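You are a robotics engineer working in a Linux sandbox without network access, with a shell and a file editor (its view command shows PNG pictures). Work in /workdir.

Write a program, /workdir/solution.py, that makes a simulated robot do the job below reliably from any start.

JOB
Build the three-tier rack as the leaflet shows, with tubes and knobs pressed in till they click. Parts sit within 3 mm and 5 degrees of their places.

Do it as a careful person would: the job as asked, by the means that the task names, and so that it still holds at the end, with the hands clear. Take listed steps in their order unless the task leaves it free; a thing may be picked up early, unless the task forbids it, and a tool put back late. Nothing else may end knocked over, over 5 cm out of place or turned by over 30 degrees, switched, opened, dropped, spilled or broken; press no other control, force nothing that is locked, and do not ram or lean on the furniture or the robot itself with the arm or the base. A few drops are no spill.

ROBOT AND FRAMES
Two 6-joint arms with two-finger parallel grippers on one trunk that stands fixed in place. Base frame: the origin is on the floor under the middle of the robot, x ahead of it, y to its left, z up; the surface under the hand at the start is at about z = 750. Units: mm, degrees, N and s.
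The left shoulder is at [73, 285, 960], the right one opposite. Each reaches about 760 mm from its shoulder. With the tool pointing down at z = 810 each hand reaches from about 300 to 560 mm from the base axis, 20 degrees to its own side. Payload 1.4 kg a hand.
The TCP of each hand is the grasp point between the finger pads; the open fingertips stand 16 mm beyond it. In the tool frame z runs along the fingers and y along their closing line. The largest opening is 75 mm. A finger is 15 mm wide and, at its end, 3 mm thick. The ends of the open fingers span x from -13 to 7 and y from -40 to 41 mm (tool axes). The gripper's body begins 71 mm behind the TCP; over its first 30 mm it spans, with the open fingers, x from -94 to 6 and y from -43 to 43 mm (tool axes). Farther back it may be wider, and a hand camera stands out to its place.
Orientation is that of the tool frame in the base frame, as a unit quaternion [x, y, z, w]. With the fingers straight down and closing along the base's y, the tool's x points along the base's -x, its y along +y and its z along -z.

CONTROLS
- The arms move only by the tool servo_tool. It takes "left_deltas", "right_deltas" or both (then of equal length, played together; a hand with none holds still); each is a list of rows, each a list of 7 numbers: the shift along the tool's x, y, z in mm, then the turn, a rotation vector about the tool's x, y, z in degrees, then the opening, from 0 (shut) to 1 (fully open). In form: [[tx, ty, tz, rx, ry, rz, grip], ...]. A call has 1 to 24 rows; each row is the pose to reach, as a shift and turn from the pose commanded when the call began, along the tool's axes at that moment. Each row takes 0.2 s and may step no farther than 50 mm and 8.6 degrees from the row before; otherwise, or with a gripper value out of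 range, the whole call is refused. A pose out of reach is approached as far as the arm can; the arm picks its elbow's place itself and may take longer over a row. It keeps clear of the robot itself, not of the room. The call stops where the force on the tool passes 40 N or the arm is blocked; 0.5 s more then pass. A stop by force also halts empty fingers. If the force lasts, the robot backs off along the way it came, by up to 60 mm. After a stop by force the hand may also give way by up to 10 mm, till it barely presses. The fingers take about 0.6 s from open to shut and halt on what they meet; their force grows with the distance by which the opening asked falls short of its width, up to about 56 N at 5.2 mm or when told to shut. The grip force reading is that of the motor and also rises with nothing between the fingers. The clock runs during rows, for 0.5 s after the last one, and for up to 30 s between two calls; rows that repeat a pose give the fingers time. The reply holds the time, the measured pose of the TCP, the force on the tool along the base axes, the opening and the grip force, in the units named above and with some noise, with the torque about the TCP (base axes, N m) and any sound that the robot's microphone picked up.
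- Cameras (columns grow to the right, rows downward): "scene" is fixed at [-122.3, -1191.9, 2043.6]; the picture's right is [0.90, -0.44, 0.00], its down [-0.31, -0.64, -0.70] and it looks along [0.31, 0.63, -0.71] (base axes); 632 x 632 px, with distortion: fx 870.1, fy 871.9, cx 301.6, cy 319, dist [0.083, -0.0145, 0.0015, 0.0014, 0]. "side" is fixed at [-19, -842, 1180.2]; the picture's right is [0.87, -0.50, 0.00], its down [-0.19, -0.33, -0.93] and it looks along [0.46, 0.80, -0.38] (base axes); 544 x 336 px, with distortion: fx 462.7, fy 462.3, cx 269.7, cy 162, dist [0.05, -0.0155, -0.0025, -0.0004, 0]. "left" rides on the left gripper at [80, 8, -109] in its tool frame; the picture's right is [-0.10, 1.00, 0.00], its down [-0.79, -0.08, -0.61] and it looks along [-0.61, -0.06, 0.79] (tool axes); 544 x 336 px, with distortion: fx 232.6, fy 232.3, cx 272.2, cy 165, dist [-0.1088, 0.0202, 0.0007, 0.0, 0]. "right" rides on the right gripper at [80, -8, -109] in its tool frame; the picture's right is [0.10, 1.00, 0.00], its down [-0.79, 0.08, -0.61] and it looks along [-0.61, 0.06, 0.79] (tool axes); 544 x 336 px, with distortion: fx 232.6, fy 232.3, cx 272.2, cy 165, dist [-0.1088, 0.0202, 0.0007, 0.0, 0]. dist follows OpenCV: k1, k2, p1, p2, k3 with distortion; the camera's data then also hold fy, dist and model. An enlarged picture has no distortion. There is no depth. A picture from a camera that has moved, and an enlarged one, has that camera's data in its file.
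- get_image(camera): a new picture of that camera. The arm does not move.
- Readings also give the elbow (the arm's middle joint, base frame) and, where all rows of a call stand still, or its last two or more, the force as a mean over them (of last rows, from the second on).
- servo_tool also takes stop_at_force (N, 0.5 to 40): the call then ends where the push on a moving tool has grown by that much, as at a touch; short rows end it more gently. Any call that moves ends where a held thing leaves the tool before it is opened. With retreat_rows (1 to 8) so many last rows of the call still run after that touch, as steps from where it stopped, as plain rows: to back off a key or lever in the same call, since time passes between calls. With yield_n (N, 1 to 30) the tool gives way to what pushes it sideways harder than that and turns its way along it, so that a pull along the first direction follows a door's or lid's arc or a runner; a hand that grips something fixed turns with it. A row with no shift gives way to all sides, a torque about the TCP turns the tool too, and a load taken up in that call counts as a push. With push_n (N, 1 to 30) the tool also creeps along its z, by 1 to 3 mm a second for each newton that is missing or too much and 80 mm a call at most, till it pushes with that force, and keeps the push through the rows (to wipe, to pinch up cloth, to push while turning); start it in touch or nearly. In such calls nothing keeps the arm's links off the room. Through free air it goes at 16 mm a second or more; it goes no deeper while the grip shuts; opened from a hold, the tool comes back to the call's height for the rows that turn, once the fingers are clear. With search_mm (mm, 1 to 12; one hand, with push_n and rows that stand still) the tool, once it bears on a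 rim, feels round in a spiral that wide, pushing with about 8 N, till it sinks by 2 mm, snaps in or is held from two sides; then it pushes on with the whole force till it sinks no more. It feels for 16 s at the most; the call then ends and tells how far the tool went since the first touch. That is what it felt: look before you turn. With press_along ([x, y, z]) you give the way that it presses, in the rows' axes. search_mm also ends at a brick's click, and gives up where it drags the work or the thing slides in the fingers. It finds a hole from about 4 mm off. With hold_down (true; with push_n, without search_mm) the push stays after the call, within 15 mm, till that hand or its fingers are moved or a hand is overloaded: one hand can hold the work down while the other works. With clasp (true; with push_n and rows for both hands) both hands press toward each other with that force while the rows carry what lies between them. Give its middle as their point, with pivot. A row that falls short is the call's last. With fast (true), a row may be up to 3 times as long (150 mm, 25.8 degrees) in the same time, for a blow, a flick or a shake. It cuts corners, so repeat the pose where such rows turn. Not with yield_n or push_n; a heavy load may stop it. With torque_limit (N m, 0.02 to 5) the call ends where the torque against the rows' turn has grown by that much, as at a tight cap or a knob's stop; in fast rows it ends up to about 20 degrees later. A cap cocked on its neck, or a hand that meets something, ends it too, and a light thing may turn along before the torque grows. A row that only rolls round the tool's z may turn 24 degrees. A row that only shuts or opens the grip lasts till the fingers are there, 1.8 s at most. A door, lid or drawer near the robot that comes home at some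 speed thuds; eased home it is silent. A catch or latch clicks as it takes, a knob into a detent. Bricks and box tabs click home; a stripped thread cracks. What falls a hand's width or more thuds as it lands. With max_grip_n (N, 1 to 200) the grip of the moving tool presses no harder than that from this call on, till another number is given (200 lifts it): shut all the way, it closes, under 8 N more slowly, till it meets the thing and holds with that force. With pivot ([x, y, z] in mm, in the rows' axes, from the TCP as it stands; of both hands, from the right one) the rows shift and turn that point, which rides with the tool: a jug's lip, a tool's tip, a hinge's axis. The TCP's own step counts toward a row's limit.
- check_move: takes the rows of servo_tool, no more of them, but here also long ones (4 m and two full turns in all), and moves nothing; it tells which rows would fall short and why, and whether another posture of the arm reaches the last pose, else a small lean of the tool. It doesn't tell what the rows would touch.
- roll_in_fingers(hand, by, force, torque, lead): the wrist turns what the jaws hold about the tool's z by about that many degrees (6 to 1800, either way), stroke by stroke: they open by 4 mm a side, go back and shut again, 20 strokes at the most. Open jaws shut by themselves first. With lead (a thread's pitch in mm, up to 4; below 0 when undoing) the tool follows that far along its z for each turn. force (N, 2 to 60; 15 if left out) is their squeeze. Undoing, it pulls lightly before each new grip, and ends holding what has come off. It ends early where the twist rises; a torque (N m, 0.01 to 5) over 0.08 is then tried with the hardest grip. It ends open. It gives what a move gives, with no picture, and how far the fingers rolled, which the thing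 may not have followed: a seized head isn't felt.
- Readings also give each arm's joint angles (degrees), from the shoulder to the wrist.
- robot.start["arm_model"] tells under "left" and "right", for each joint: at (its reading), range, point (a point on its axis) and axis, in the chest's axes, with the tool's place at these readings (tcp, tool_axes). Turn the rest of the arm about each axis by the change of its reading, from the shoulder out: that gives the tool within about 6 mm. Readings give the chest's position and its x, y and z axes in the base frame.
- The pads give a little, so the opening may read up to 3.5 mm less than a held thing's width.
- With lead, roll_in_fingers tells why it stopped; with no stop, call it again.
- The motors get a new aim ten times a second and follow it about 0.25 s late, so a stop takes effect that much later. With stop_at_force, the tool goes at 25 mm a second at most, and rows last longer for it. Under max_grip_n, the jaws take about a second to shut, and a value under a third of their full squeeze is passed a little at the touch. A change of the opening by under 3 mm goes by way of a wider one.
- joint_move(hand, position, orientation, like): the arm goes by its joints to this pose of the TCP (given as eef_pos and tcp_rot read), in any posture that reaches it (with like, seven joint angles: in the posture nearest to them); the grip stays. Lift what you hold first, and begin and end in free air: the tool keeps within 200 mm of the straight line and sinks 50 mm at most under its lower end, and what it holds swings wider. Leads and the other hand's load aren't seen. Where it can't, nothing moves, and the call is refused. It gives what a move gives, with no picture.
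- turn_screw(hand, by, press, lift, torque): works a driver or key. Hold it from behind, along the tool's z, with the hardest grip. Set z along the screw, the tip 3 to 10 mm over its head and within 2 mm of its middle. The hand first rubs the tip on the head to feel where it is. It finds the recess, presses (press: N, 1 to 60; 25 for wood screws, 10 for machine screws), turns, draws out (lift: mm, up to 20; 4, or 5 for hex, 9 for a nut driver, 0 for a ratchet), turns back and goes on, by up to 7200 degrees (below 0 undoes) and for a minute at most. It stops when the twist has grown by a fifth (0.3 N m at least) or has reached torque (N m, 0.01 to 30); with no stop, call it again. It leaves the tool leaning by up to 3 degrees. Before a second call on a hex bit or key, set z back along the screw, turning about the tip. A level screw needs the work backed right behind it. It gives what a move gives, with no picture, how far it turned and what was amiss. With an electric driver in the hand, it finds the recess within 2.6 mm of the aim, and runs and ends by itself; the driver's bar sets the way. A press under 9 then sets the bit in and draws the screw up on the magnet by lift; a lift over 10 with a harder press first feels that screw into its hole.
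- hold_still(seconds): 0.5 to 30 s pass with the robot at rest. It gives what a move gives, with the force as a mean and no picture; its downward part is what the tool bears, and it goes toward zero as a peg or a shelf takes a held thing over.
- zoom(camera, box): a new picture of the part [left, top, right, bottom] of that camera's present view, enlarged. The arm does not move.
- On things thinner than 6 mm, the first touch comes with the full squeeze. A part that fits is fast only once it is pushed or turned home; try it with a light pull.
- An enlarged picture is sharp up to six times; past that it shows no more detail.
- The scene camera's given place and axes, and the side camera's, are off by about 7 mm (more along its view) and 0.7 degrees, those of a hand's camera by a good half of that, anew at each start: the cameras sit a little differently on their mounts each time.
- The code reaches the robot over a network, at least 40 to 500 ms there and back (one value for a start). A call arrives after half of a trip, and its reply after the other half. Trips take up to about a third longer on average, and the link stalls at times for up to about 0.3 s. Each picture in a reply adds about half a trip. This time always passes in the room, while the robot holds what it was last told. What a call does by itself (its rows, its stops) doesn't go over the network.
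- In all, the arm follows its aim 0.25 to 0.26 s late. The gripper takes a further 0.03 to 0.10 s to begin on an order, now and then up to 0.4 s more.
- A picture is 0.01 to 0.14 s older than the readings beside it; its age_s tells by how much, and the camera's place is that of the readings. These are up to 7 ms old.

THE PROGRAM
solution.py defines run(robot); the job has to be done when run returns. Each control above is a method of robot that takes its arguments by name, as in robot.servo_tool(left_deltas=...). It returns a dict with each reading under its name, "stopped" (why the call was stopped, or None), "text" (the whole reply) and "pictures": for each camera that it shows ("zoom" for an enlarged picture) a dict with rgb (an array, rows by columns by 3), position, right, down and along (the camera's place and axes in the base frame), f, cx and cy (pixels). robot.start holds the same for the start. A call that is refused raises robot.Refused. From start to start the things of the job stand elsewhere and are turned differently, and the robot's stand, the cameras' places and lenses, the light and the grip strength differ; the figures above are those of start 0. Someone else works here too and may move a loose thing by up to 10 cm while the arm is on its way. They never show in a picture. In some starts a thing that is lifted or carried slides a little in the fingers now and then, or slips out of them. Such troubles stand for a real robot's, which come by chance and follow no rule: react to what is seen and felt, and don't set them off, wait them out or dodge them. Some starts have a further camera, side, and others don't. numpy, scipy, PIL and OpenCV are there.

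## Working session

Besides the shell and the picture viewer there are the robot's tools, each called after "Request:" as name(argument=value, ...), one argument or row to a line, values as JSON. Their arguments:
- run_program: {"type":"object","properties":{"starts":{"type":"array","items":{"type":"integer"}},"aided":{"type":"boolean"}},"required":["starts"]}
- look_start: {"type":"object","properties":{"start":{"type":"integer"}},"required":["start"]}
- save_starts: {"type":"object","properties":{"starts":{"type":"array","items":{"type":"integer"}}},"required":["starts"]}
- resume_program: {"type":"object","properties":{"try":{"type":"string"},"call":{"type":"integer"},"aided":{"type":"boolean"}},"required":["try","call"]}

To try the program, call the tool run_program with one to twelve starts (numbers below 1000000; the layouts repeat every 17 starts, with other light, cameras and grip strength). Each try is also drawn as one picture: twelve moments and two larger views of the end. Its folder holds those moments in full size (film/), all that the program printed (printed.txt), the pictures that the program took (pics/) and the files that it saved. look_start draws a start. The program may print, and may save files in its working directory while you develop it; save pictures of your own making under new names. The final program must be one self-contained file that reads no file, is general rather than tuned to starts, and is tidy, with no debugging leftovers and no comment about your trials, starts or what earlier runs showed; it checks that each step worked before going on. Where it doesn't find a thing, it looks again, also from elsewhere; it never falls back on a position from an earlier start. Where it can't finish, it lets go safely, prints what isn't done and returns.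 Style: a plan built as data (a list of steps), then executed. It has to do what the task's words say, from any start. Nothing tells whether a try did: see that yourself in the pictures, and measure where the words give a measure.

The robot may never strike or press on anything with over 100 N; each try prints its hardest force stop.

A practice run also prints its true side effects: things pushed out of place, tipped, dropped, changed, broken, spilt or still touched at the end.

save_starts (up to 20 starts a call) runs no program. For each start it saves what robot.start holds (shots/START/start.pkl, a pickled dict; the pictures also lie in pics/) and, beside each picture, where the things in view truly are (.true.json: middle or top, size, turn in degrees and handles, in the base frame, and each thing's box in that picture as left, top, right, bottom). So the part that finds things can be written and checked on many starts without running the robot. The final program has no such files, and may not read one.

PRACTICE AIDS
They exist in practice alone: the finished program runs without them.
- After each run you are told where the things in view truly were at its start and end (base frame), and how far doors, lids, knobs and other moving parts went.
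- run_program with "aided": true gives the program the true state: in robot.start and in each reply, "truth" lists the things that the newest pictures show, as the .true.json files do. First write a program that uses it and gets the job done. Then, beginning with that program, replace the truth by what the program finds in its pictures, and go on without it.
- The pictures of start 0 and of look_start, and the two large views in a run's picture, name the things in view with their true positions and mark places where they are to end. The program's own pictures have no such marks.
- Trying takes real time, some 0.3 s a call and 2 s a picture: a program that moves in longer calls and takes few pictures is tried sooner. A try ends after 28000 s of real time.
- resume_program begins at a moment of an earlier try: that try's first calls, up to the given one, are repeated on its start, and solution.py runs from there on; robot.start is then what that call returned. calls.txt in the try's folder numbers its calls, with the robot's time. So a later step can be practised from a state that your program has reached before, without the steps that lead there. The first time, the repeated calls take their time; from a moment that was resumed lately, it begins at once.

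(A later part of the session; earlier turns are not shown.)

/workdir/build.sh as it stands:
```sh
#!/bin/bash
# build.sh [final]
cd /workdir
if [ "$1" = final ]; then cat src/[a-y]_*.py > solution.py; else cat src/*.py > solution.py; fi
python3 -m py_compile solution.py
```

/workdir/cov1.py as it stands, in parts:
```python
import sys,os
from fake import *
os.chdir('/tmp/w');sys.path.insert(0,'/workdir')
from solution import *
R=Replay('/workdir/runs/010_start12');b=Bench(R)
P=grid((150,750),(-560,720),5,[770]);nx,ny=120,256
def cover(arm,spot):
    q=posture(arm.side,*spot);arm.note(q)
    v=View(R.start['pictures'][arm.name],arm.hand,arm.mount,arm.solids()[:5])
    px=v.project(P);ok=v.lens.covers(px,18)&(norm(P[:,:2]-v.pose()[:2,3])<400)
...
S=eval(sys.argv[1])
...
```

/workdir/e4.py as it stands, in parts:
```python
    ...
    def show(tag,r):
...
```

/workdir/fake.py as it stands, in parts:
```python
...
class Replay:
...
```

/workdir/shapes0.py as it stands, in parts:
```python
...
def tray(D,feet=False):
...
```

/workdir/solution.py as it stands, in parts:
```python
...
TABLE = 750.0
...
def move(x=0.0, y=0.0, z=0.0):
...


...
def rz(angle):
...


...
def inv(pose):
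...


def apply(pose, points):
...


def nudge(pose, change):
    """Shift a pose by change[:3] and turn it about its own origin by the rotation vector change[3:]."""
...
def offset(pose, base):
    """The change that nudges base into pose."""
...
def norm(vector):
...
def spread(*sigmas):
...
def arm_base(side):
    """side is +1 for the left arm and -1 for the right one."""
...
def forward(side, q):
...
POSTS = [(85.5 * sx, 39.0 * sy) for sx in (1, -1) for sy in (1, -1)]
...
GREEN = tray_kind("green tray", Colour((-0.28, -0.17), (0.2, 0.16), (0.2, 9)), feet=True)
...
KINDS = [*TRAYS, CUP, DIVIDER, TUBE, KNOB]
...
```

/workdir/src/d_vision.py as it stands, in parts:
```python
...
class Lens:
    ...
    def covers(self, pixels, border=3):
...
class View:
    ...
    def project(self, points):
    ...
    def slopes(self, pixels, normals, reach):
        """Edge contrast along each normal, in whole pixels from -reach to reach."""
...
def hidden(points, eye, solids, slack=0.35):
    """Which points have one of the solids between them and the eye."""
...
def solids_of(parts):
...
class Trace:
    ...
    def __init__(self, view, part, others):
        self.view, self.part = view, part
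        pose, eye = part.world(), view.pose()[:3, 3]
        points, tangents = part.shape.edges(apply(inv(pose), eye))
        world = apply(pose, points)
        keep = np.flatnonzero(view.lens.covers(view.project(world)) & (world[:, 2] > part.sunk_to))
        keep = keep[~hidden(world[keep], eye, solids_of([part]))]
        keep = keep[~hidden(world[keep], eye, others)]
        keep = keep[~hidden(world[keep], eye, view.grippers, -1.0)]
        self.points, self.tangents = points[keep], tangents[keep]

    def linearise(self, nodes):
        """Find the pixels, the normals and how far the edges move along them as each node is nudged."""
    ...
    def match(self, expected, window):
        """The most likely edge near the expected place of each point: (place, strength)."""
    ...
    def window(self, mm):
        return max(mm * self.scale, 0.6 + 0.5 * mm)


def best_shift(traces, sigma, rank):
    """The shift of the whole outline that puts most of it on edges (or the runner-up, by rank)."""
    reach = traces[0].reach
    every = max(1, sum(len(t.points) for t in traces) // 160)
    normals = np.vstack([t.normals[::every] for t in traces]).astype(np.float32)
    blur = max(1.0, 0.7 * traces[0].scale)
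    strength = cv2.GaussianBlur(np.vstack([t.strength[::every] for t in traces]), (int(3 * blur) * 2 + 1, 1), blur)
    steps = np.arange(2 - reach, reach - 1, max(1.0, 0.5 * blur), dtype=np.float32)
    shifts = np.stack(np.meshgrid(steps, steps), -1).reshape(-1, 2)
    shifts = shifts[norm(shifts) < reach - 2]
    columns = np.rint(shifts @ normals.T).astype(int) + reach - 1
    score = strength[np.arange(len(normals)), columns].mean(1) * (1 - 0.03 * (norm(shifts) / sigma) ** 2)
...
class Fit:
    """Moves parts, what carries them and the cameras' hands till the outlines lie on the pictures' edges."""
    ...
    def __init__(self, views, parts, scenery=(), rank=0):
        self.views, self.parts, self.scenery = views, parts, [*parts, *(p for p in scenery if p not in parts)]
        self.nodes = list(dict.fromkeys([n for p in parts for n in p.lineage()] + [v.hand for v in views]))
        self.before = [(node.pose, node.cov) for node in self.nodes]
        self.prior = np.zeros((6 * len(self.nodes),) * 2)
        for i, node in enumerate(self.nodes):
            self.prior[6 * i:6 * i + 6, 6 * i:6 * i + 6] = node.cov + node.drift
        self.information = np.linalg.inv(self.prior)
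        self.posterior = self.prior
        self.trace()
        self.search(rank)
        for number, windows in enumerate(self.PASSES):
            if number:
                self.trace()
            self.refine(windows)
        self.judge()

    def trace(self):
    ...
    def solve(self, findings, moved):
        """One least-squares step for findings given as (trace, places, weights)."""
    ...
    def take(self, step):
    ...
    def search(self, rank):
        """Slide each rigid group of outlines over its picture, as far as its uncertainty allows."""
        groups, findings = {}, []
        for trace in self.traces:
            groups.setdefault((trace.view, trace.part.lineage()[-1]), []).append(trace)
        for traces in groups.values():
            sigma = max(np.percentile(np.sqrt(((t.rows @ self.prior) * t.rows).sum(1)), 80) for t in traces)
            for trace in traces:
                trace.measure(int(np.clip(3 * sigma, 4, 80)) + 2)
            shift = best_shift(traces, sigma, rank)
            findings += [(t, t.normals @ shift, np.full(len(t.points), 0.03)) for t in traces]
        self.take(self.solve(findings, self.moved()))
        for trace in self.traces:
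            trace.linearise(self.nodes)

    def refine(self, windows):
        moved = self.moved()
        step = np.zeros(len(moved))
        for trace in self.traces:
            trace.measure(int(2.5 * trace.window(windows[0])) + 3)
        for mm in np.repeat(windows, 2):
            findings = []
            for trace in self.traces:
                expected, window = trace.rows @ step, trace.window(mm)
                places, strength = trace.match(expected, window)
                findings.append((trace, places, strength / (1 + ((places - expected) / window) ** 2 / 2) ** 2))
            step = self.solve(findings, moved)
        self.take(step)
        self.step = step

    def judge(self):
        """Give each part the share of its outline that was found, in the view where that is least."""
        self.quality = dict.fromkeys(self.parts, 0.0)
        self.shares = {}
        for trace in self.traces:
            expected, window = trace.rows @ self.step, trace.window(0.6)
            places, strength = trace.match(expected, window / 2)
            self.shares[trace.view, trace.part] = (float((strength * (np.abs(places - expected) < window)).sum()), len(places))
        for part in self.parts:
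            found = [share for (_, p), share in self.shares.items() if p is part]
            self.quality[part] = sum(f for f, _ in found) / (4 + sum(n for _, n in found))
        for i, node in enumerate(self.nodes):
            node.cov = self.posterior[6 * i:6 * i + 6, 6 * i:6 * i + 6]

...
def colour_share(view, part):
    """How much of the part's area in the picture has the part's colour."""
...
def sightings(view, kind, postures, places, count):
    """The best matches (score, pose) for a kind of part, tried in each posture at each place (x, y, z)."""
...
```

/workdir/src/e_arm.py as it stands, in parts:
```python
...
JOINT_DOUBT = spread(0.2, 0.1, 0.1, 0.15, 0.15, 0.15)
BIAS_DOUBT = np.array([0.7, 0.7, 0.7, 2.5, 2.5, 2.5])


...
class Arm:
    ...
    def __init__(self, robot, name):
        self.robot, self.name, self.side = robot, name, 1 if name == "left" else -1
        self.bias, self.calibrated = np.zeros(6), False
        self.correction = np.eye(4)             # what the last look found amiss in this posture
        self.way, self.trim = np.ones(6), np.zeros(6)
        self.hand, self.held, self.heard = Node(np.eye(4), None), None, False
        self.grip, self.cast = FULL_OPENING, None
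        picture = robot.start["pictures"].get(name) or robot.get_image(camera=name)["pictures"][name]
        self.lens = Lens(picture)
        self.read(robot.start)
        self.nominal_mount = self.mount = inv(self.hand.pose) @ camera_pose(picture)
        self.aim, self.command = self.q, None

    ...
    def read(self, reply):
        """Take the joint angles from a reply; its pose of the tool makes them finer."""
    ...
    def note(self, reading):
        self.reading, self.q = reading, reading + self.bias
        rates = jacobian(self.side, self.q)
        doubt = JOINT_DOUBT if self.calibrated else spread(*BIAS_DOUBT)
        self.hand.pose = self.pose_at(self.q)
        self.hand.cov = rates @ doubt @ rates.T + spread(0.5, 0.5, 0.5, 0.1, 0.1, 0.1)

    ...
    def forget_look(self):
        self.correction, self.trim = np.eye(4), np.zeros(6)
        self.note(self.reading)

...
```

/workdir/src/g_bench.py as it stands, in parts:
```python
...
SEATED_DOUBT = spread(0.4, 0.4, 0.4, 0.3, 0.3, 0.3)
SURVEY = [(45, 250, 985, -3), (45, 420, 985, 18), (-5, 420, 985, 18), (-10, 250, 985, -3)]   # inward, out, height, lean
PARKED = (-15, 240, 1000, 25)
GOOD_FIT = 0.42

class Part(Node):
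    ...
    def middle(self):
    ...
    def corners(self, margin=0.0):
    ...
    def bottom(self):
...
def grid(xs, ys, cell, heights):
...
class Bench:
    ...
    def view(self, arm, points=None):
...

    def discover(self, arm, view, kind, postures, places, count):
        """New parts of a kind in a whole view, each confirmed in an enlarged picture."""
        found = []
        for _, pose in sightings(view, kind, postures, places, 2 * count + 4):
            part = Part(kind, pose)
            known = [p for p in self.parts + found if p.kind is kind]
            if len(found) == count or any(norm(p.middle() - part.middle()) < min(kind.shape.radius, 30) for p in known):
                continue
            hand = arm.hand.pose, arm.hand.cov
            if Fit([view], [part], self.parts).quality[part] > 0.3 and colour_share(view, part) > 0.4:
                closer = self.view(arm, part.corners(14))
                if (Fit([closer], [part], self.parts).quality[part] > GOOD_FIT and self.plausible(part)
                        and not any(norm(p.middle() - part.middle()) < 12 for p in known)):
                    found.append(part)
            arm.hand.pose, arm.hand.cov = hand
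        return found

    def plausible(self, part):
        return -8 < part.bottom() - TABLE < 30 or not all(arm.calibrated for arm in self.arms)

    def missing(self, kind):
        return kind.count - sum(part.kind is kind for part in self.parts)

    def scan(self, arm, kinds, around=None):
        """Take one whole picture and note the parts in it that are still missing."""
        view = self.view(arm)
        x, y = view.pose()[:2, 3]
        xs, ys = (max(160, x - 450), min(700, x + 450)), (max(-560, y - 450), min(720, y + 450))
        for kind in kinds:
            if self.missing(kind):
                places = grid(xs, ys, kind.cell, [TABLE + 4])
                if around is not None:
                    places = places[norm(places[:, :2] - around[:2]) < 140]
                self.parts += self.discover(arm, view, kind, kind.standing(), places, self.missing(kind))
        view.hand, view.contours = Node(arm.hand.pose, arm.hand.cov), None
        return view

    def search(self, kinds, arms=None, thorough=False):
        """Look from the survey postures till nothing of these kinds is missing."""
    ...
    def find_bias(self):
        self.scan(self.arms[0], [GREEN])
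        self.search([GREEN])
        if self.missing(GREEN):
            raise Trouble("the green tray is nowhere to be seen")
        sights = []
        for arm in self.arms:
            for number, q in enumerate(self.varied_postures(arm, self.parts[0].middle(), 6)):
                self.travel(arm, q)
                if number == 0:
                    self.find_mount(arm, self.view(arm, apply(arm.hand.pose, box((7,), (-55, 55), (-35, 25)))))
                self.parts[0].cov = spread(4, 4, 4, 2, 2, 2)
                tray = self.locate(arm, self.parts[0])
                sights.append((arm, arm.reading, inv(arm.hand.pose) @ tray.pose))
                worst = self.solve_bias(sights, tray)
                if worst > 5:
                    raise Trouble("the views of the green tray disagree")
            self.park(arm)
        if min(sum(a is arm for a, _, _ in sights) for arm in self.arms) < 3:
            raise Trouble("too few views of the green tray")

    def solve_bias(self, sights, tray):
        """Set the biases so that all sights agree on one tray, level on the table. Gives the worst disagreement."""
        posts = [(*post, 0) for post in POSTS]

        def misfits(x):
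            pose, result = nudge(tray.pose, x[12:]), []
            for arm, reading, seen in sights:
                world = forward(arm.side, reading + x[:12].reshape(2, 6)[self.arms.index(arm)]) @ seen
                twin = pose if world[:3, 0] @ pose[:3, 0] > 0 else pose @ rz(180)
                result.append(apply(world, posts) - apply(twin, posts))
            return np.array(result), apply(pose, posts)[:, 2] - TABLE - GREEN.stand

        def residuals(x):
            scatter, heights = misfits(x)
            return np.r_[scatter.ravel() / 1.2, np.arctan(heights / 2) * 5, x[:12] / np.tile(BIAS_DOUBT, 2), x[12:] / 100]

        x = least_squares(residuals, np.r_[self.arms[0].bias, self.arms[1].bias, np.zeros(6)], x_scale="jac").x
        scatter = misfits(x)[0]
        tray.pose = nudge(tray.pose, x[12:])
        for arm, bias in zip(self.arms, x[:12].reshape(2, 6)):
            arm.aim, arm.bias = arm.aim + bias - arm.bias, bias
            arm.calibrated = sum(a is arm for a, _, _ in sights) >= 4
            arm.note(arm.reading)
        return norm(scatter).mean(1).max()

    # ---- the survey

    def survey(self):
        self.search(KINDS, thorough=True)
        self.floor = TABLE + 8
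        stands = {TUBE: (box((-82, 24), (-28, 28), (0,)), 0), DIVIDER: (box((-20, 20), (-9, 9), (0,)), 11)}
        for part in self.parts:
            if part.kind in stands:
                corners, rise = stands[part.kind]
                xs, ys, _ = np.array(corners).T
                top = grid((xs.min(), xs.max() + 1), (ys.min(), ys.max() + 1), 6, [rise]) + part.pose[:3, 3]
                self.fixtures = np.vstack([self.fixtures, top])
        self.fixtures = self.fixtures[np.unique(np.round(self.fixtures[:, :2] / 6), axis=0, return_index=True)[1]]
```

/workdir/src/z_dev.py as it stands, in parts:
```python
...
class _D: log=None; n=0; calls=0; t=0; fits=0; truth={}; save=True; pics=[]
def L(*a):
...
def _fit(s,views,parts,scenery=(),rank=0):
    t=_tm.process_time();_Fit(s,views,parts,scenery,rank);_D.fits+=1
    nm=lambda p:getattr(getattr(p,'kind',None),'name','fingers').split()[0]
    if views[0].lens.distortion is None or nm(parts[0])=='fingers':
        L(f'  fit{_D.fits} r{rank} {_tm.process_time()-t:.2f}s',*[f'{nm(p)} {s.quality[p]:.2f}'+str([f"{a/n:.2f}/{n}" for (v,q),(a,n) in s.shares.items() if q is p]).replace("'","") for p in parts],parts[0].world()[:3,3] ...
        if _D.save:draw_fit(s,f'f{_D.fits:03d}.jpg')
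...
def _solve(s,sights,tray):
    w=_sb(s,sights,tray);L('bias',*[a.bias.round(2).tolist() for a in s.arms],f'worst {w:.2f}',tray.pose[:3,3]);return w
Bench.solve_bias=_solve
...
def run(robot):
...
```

View /workdir/v/m.png

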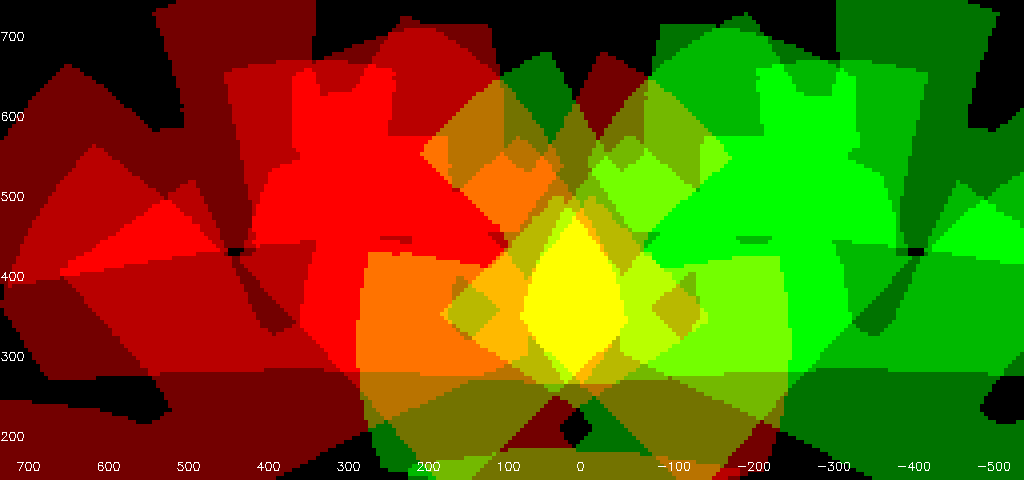

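```bash
cd /workdir && python3 cov1.py "[(52,240,985,-4),(36,420,985,9),(-4,420,985,12),(-36,340,985,2),(-35,180,985,-8),(8,260,985,-4)]" | head -6
python3 - <<'E'
import re
p='/workdir/src/d_vision.py';s=open(p).read()
s=s.replace('''        keep = np.flatnonzero(view.lens.covers(view.project(world)) & (world[:, 2] > part.sunk_to))
        keep = keep[~hidden(world[keep], eye, solids_of([part]))]
''','''        keep = np.flatnonzero((world[:, 2] > part.sunk_to) & ~hidden(world, eye, solids_of([part])))
        self.whole = len(keep)
        keep = keep[view.lens.covers(view.project(world[keep]))]
''')
s=s.replace('''        return max(mm * self.scale, 0.6 + 0.5 * mm)
''','''        return max(mm * self.scale, 0.6 + 0.5 * mm)

    def agreement(self, expected):
        """The share of the outline that lies on edges running its way, with all directions counting alike."""
        window = self.window(0.6)
        places, strength = self.match(expected, window / 2)
        pixels = self.pixels + self.normals * expected[:, None]
        across = self.view.slopes(pixels, self.normals, 2).max(1)
        along = self.view.slopes(pixels, self.normals[:, ::-1] * [1, -1], 1).mean(1)
        found = (np.abs(places - expected) < window) & (strength > 0.4) & (across > 2.5 * along)
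        direction = np.rint(np.arctan2(*self.normals.T) * 4 / math.pi).astype(int) % 4
        weights = 1 / (np.bincount(direction)[direction] + 8)
        return float(weights @ found / weights.sum())
''')
s=s.replace('''        for number, windows in enumerate(self.PASSES):
            if number:
                self.trace()
            self.refine(windows)
        self.judge()
''','''        for windows in self.PASSES:
            for _ in range(4):
                if self.refine(windows) < 0.3 * windows[-1]:
                    break
        self.judge()
''')
s=s.replace('''        self.take(self.solve(findings, self.moved()))
        for trace in self.traces:
            trace.linearise(self.nodes)

    def refine(self, windows):
        moved = self.moved()
''','''        self.take(self.solve(findings, self.moved()))

    def refine(self, windows):
        """Draw the outlines to the edges within ever narrower windows. Gives how far they moved."""
        self.trace()
        moved = self.moved()
''')
s=s.replace('''        self.step = step

''','''        self.step = step
        return max([np.abs(trace.rows @ step).mean() / trace.scale for trace in self.traces], default=0.0)

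''')
a=s.index('    def judge(self):');b=s.index('        for i, node in enumerate(self.nodes):\n            node.cov = self.posterior')
s=s[:a]+'''    def judge(self):
        """Give each part a quality: how well its outline agrees with the pictures, and how much of it they show."""
        self.shares = {trace: trace.agreement(trace.rows @ self.step) for trace in self.traces}
        self.quality, self.shown = {}, {}
        for part in self.parts:
            traces = [trace for trace in self.traces if trace.part is part]
            self.quality[part] = sum(self.shares[t] * len(t.points) for t in traces) / (4 + sum(len(t.points) for t in traces))
            self.shown[part] = max([len(t.points) / t.whole for t in traces], default=0.0)
'''+s[b:]
open(p,'w').write(s)

p='/workdir/src/e_arm.py';s=open(p).read()
s=s.replace('''BIAS_DOUBT = np.array([0.7, 0.7, 0.7, 2.5, 2.5, 2.5])
''','''BIAS_DOUBT = np.array([0.9, 0.6, 0.7, 2.2, 2.2, 2.2])
FOOTING_DOUBT = np.array([3.5, 3.0, 2.0, 0.4, 0.6, 0.01])
''')
s=s.replace('''        self.correction = np.eye(4)             # what the last look found amiss in this posture
''','''        self.footing = np.eye(4)                # how the arm's base is off
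        self.correction = np.eye(4)             # that, and what the last look found amiss in this posture
''')
s=s.replace("self.correction, self.trim = np.eye(4), np.zeros(6)","self.correction, self.trim = self.footing, np.zeros(6)")
s=s.replace("spread(0.5, 0.5, 0.5, 0.1, 0.1, 0.1)","spread(1.2, 1.2, 1.2, 0.2, 0.2, 0.2)")
open(p,'w').write(s)

p='/workdir/src/g_bench.py';s=open(p).read()
s=s.replace('''SURVEY = [(45, 250, 985, -3), (45, 420, 985, 18), (-5, 420, 985, 18), (-10, 250, 985, -3)]   # inward, out, height, lean
''','''SURVEY = [(8, 260, 985, -4), (52, 240, 985, -4), (36, 420, 985, 9), (-4, 420, 985, 12), (-36, 340, 985, 2),
          (-35, 180, 985, -8)]   # inward, out, height, lean
''')
s=s.replace("GOOD_FIT = 0.42","GOOD_FIT = 0.45")
a=s.index('    def discover(');b=s.index('    def missing(')
s=s[:a]+'''    def discover(self, arm, view, kind, postures, places, count):
        """New parts of a kind in a whole view, each confirmed in an enlarged picture."""
        def convincing(view, part, quality):
            fit = Fit([view], [part], self.parts + found)
            return (fit.quality[part] > quality and fit.shown[part] > 0.55 and colour_share(view, part) > 0.5
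                    and self.plausible(part, found))

        found = []
        for _, pose in sightings(view, kind, postures, places, 2 * count + 6):
            part, hand = Part(kind, pose), (arm.hand.pose, arm.hand.cov)
            if (len(found) < count and self.plausible(part, found) and convincing(view, part, 0.25)
                    and convincing(self.view(arm, part.corners(14)), part, GOOD_FIT + 0.1 * (kind.period == 0))):
                found.append(part)
            arm.hand.pose, arm.hand.cov = hand
        return found

    def plausible(self, part, others):
        """Whether a part can be there: on the bench, and not in the place of another."""
        grounded = -9 < part.bottom() - TABLE < 30 or not all(arm.calibrated for arm in self.arms)
        return grounded and not any(norm(p.middle() - part.middle()) < min(0.9 * p.shape.radius, part.shape.radius, 30)
                                    for p in self.parts + others)

'''+s[b:]
a=s.index('        x, y = view.pose()[:2, 3]');b=s.index('                self.parts += self.discover')
s=s[:a]+'''        centre, reach = (view.pose()[:2, 3], 400) if around is None else (around[:2], 140)
        for kind in kinds:
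            if self.missing(kind):
                places = grid((170, 730), (-560, 720), kind.cell, [TABLE + 4])
                places = places[norm(places[:, :2] - centre) < reach]
'''+s[b:]
a=s.index('    def solve_bias(');b=s.index('    # ---- the survey')
s=s[:a]+'''    def solve_bias(self, sights, tray):
        """Set biases and footings so that all sights agree on one tray, level on the table. Gives the worst misfit."""
        posts, doubt = [(*post, 0) for post in POSTS], np.r_[np.tile(np.r_[BIAS_DOUBT, FOOTING_DOUBT], 2), [100] * 6]

        def unpack(x):
            return {arm: (own[:6], nudge(base, own[6:]) @ inv(base)) for arm, own in zip(self.arms, x[:24].reshape(2, 12))
                    for base in [move(*arm_base(arm.side))]}

        def misfits(x):
            pose, errors, result = nudge(tray.pose, x[24:]), unpack(x), []
            for arm, reading, seen in sights:
                world = errors[arm][1] @ forward(arm.side, reading + errors[arm][0]) @ seen
                twin = pose if world[:3, 0] @ pose[:3, 0] > 0 else pose @ rz(180)
                shift, turn = np.split(offset(world, twin), 2)
                result.append(np.r_[shift, 4 * turn])
            return np.array(result), apply(pose, posts)[:, 2] - TABLE - GREEN.stand

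        def residuals(scaled):
            scatter, heights = misfits(scaled * doubt)
            return np.r_[scatter.ravel(), np.arctan(heights / 2) * 8, scaled]

        x = least_squares(residuals, np.zeros(30), x_scale="jac", ftol=1e-4).x * doubt
        scatter = misfits(x)[0]
        tray.pose = nudge(tray.pose, x[24:])
        for arm, (bias, footing) in unpack(x).items():
            arm.aim, arm.bias, arm.footing = arm.aim + bias - arm.bias, bias, footing
            arm.calibrated = sum(a is arm for a, _, _ in sights) >= 4
            arm.forget_look()
        return norm(scatter).max()

'''+s[b:]
s=s.replace("if worst > 5:","if worst > 7:")
s=s.replace("        self.search(KINDS, thorough=True)","        self.search(KINDS, self.arms[::-1], thorough=True)")
open(p,'w').write(s)

p='/workdir/src/z_dev.py';s=open(p).read()
s=s.replace('''str([f"{a/n:.2f}/{n}" for (v,q),(a,n) in s.shares.items() if q is p])''','''str([f"{a:.2f}/{len(t.points)}" for t,a in s.shares.items() if t.part is p])''')
s=s.replace("L('bias',*[a.bias.round(2).tolist() for a in s.arms],","L('bias',*[np.r_[a.bias,offset(a.footing@move(*arm_base(a.side)),move(*arm_base(a.side)))[:5]].round(1).tolist() for a in s.arms],")
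open(p,'w').write(s)
E
./build.sh && cat > rp.py <<'E'
import sys,os
from fake import *
os.chdir('/tmp/w');sys.path.insert(0,'/workdir')
import solution as S
S._D.save=len(sys.argv)>2
try:S.run(Replay('/workdir/'+sys.argv[1]))
except End as e:print(e)
E
for s in 12 1 5 0; do python3 rp.py runs/010_start$s; grep -E "green|bias" /tmp/w/log.txt | cut -c1-200 | tail -n +9 | head -18; done
```

```text
(52, 240, 985, -4) [ 52.   6.  98.  80.  90.   0.] 8.0 5272 40.0
(36, 420, 985, 9) [ 36.  38.  52.  81.  90.   0.] 7.0 6902 40.0
(-4, 420, 985, 12) [-4. 33. 59. 75. 90.  0.] 13.0 6395 40.0
(-36, 340, 985, 2) [-36.  23.  75.  80.  90.  -0.] 8.0 6089 40.0
(-35, 180, 985, -8) [-35.  -3. 109.  83.  90.   0.] 5.0 5903 40.0
(8, 260, 985, -4) [  8.  11.  93.  81.  90.   0.] 7.0 8044 40.0
 1413, in survey
    self.search(KINDS, self.arms[::-1], thorough=True)
    ~~~~~~~~~~~^^^^^^^^^^^^^^^^^^^^^^^^^^^^^^^^^^^^^^^
  File "/workdir/solution.py", line 1305, in search
    view = self.scan(arm, kinds)
  File "/workdir/solution.py", line 1288, in scan
    view = self.view(arm)
  File "/workdir/solution.py", line 1239, in view
    picture = arm.photograph(points)
  File "/workdir/solution.py", line 907, in photograph
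    picture = self.robot.get_image(camera=self.name)["pictures"][self.name]
              ~~~~~~~~~~~~~~~~~~~~~~~~~~~~~~~~~~~~~~~~~~~~~~~~~~^^^^^^^^^^^
KeyError: 'right'

calls 37 sim 59s cpu 11s mem 188
[16 20s] bias [0.0, 0.4, 0.2, -1.2, 3.3, 1.1, -0.0, -0.0, -0.8, 0.1, -0.7] [0.0, -0.0, -0.0, -0.0, 0.0, -0.0, 0.0, 0.0, 0.0, 0.0, 0.0] worst 1.94 [ 311.9  129.   796. ]
[18 24s]   fit10 r0 0.09s green 0.64[0.65/565] [ 313.   129.5  796.2] col 0.81
[18 24s] bias [-0.0, 0.5, 0.2, -1.2, 3.4, 1.1, 0.0, 0.0, -0.8, -0.1, -0.8] [0.0, -0.0, -0.0, 0.0, -0.0, -0.0, 0.0, 0.0, 0.0, 0.0, 0.0] worst 2.29 [ 311.8  129.3  796. ]
[20 27s]   fit11 r0 0.09s green 0.52[0.53/537] [ 311.2  130.9  796.7] col 0.94
[20 27s] bias [-0.0, 0.3, 0.2, -1.3, 3.5, 1.3, -0.0, 0.0, -1.0, -0.1, -0.6] [0.0, 0.0, 0.0, -0.0, 0.0, 0.0, 0.0, 0.0, 0.0, 0.0, 0.0] worst 2.44 [ 312.2  129.6  796. ]
[24 34s]   fit13 r0 0.29s green 0.81[0.81/521] [ 311.4  127.8  797.9] col 0.83
[24 34s] bias [0.6, 0.3, 0.2, -1.3, 3.5, 1.2, -0.5, -0.7, -1.0, -0.1, -0.6] [0.2, 0.3, 0.1, -1.5, -0.4, -1.2, 0.5, 0.7, -0.4, -0.1, 0.1] worst 2.44 [ 310.   126.4  796. ]
[26 38s]   fit14 r0 0.21s green 0.77[0.77/548] [ 309.9  126.6  795.2] col 0.82
[26 38s] bias [0.5, 0.3, 0.2, -1.3, 3.5, 1.3, -0.8, -1.2, -1.0, -0.1, -0.6] [-0.0, 0.3, 0.2, -1.4, -1.2, -1.5, 0.8, 1.2, -0.6, -0.2, -0.5] worst 2.44 [ 309.7  125.9  796. ]
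[28 41s]   fit15 r0 0.23s green 0.73[0.73/553] [ 309.8  126.6  795.3] col 0.87
[28 41s] bias [0.6, 0.3, 0.2, -1.3, 3.5, 1.2, -0.8, -0.7, -1.0, -0.1, -0.6] [0.0, 0.3, 0.3, -1.6, -1.2, -1.4, 0.8, 0.7, 0.2, -0.2, -0.5] worst 2.44 [ 309.6  126.3  796. ]
[30 44s]   fit16 r0 0.21s green 0.80[0.81/525] [ 309.6  126.4  795.9] col 0.91
[30 44s] bias [0.6, 0.3, 0.2, -1.3, 3.5, 1.2, -0.9, -0.6, -1.0, -0.1, -0.6] [0.0, 0.3, 0.4, -1.6, -1.2, -1.3, 0.9, 0.6, 0.2, -0.3, -0.5] worst 2.44 [ 309.5  126.4  796. ]
[32 48s]   fit17 r0 0.09s green 0.75[0.76/529] [ 310.1  125.2  795.9] col 0.88
[32 48s] bias [0.6, 0.3, 0.2, -1.2, 3.5, 1.2, -0.8, -0.5, -1.0, -0.1, -0.6] [0.0, 0.3, 0.3, -1.7, -1.3, -1.3, 0.8, 0.5, 0.3, -0.3, -0.5] worst 2.44 [ 309.6  126.5  796. ]
[34 51s]   fit18 r0 0.08s green 0.77[0.77/541] [ 309.3  125.4  797. ] col 0.85
[34 51s] bias [0.6, 0.3, 0.2, -1.3, 3.5, 1.2, -0.8, -0.4, -1.0, -0.1, -0.6] [0.1, 0.4, 0.5, -1.9, -1.3, -1.2, 0.8, 0.4, 0.8, -0.3, -0.6] worst 2.43 [ 309.6  126.7  796. ]
diverged at 25: servo_tool vs get_image
[16 17s] bias [0.0, -0.0, 0.7, 2.0, -0.4, 2.7, 0.0, 0.0, -0.6, 0.3, -0.3] [-0.0, -0.0, 0.0, -0.0, 0.0, 0.0, 0.0, 0.0, 0.0, 0.0, 0.0] worst 1.95 [ 430.    96.3  796. ]
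[18 20s]   fit10 r0 0.13s green 0.71[0.71/542] [ 430.2   99.1  796.2] col 0.93
[18 20s] bias [0.0, -0.0, 0.5, 2.1, -0.5, 2.8, -0.0, 0.0, -1.1, 0.4, -0.2] [0.0, 0.0, -0.0, 0.0, -0.0, -0.0, 0.0, 0.0, 0.0, 0.0, 0.0] worst 2.87 [ 430.7   96.5  796. ]
[20 23s]   fit11 r0 0.06s green 0.73[0.74/535] [ 429.3   95.8  796.9] col 0.93
[20 23s] bias [0.0, 0.2, 0.6, 2.0, -0.5, 3.0, -0.0, -0.0, -1.0, 0.4, -0.5] [0.0, 0.0, 0.0, -0.0, 0.0, -0.0, 0.0, 0.0, 0.0, 0.0, 0.0] worst 3.19 [ 430.5   96.6  796. ]
[24 30s]   fit13 r0 0.30s green 0.65[0.65/548] [ 432.7   97.7  795.5] col 0.95
[24 30s] bias [-1.5, 0.2, 0.6, 2.0, -0.5, 3.0, 2.4, 1.5, -1.1, 0.4, -0.5] [0.1, -0.0, 0.1, -1.3, -1.9, 0.7, -2.4, -1.5, -0.6, 0.0, 0.1] worst 3.16 [ 438.1  107.8  796. ]
diverged at 25: servo_tool vs get_image
[16 15s] bias [0.0, 0.3, 0.5, 3.2, 1.1, -3.6, 0.0, 0.0, -0.6, 0.3, -0.1] [-0.0, 0.0, 0.0, 0.0, -0.0, -0.0, 0.0, 0.0, 0.0, 0.0, 0.0] worst 1.95 [ 358.8   53.6  796. ]
[18 19s]   fit10 r0 0.13s green 0.60[0.61/481] [ 359.6   55.7  796.2] col 0.92
[18 19s] bias [0.0, 0.3, 0.6, 3.2, 1.1, -3.4, 0.0, 0.0, -0.9, 0.4, -0.2] [-0.0, -0.0, 0.0, -0.0, 0.0, 0.0, 0.0, 0.0, 0.0, 0.0, 0.0] worst 2.48 [ 358.7   53.9  796. ]
[20 21s]   fit11 r0 0.11s green 0.57[0.57/448] [ 359.1   54.5  797.2] col 0.90
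[20 21s] bias [0.0, 0.3, 0.6, 3.0, 1.0, -3.0, -0.0, 0.0, -1.0, 0.5, -0.2] [0.0, 0.0, -0.0, 0.0, -0.0, -0.0, 0.0, 0.0, 0.0, 0.0, 0.0] worst 2.62 [ 359.3   53.5  796. ]
[24 28s]   fit13 r0 0.30s green 0.22[0.22/529] [ 361.4   55.4  791.6] col 0.71
[24 28s]   fit14 r1 0.24s green 0.68[0.68/529] [ 360.5   54.3  796. ] col 0.89
[24 28s] bias [-0.4, 0.2, 0.6, 3.0, 1.0, -3.0, 0.4, -0.1, -1.0, 0.5, -0.2] [-0.2, 0.1, 0.2, 1.8, -0.8, 2.3, -0.4, 0.1, 0.0, -0.0, 0.1] worst 2.65 [ 361.5   55.6  796. ]
 1413, in survey
    self.search(KINDS, self.arms[::-1], thorough=True)
    ~~~~~~~~~~~^^^^^^^^^^^^^^^^^^^^^^^^^^^^^^^^^^^^^^^
  File "/workdir/solution.py", line 1305, in search
    view = self.scan(arm, kinds)
  File "/workdir/solution.py", line 1288, in scan
    view = self.view(arm)
  File "/workdir/solution.py", line 1239, in view
    picture = arm.photograph(points)
  File "/workdir/solution.py", line 907, in photograph
    picture = self.robot.get_image(camera=self.name)["pictures"][self.name]
              ~~~~~~~~~~~~~~~~~~~~~~~~~~~~~~~~~~~~~~~~~~~~~~~~~~^^^^^^^^^^^
KeyError: 'right'

calls 37 sim 46s cpu 11s mem 180
[16 15s] bias [-0.0, 0.0, 0.1, -0.4, 0.7, 1.0, 0.0, 0.0, 0.2, 0.0, 0.2] [0.0, 0.0, -0.0, -0.0, -0.0, 0.0, 0.0, 0.0, 0.0, 0.0, 0.0] worst 2.32 [503.1 -53.8 796. ]
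[18 18s]   fit10 r0 0.09s green 0.63[0.63/560] [502.9 -52.8 796.4] col 0.92
[18 18s] bias [-0.0, -0.0, -0.0, -0.4, 0.6, 1.0, -0.0, 0.0, 0.0, 0.1, 0.2] [0.0, 0.0, 0.0, 0.0, 0.0, 0.0, 0.0, 0.0, 0.0, 0.0, 0.0] worst 2.16 [503.  -53.9 796. ]
[20 20s]   fit11 r0 0.07s green 0.66[0.67/533] [502.3 -53.3 797.6] col 0.94
[20 20s] bias [-0.0, 0.2, 0.0, -0.5, 0.4, 1.2, -0.0, 0.0, 0.2, 0.2, 0.1] [0.0, 0.0, -0.0, 0.0, 0.0, 0.0, 0.0, 0.0, 0.0, 0.0, 0.0] worst 2.29 [503.1 -54.4 796. ]
[24 26s]   fit13 r0 0.29s green 0.33[0.33/565] [502.  -58.1 796.6] col 0.89
[24 26s]   fit14 r1 0.21s green 0.70[0.70/551] [502.2 -53.3 797.2] col 0.91
[24 26s] bias [0.2, 0.1, 0.0, -0.5, 0.4, 1.1, -2.1, 1.7, 0.0, 0.2, 0.1] [-1.3, 0.2, 0.1, 1.3, -2.5, -0.6, 2.1, -1.7, 0.0, 0.1, 0.3] worst 2.27 [499.7 -53.8 796. ]
[26 29s]   fit15 r0 0.25s green 0.71[0.72/525] [499.5 -53.8 795.2] col 0.95
[26 29s] bias [0.4, 0.1, 0.0, -0.5, 0.4, 1.0, -2.6, 2.1, 0.2, 0.2, 0.1] [-1.4, 0.2, 0.4, 1.5, -3.0, -0.5, 2.6, -2.1, -0.4, -0.2, -0.1] worst 2.27 [497.8 -54.9 796. ]
[28 32s]   fit16 r0 0.21s green 0.77[0.78/543] [498.  -54.5 795.7] col 0.96
[28 32s] bias [0.4, 0.1, 0.0, -0.5, 0.4, 1.0, -2.7, 2.3, 0.2, 0.2, 0.1] [-1.4, 0.1, 0.6, 1.5, -3.0, -0.6, 2.7, -2.3, -0.1, -0.2, -0.2] worst 2.27 [497.5 -54.9 796. ]
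[30 35s]   fit17 r0 0.17s green 0.72[0.72/544] [497.4 -54.9 796.2] col 0.89
[30 35s] bias [0.4, 0.1, 0.0, -0.5, 0.4, 1.0, -2.7, 2.5, 0.2, 0.2, 0.1] [-1.4, 0.1, 0.6, 1.4, -3.1, -0.5, 2.7, -2.5, -0.2, -0.2, -0.1] worst 2.27 [497.4 -54.7 796. ]
[32 37s]   fit18 r0 0.10s green 0.68[0.69/532] [496.9 -56.8 796.8] col 0.94
[32 37s] bias [0.4, 0.1, 0.0, -0.4, 0.5, 1.0, -2.5, 2.9, 0.2, 0.2, 0.1] [-1.3, 0.1, 0.4, 1.5, -3.2, -0.4, 2.5, -2.9, -0.8, -0.4, -0.1] worst 2.33 [497.5 -54.4 796. ]
[34 40s]   fit19 r0 0.09s green 0.69[0.70/553] [497.4 -55.7 798.3] col 0.89
[34 40s] bias [0.4, 0.1, 0.0, -0.4, 0.5, 1.0, -2.5, 3.0, 0.3, 0.2, 0.1] [-1.3, 0.2, 0.4, 1.3, -3.4, -0.4, 2.5, -3.0, -0.2, -0.5, -0.1] worst 2.26 [497.9 -53.8 796. ]
```

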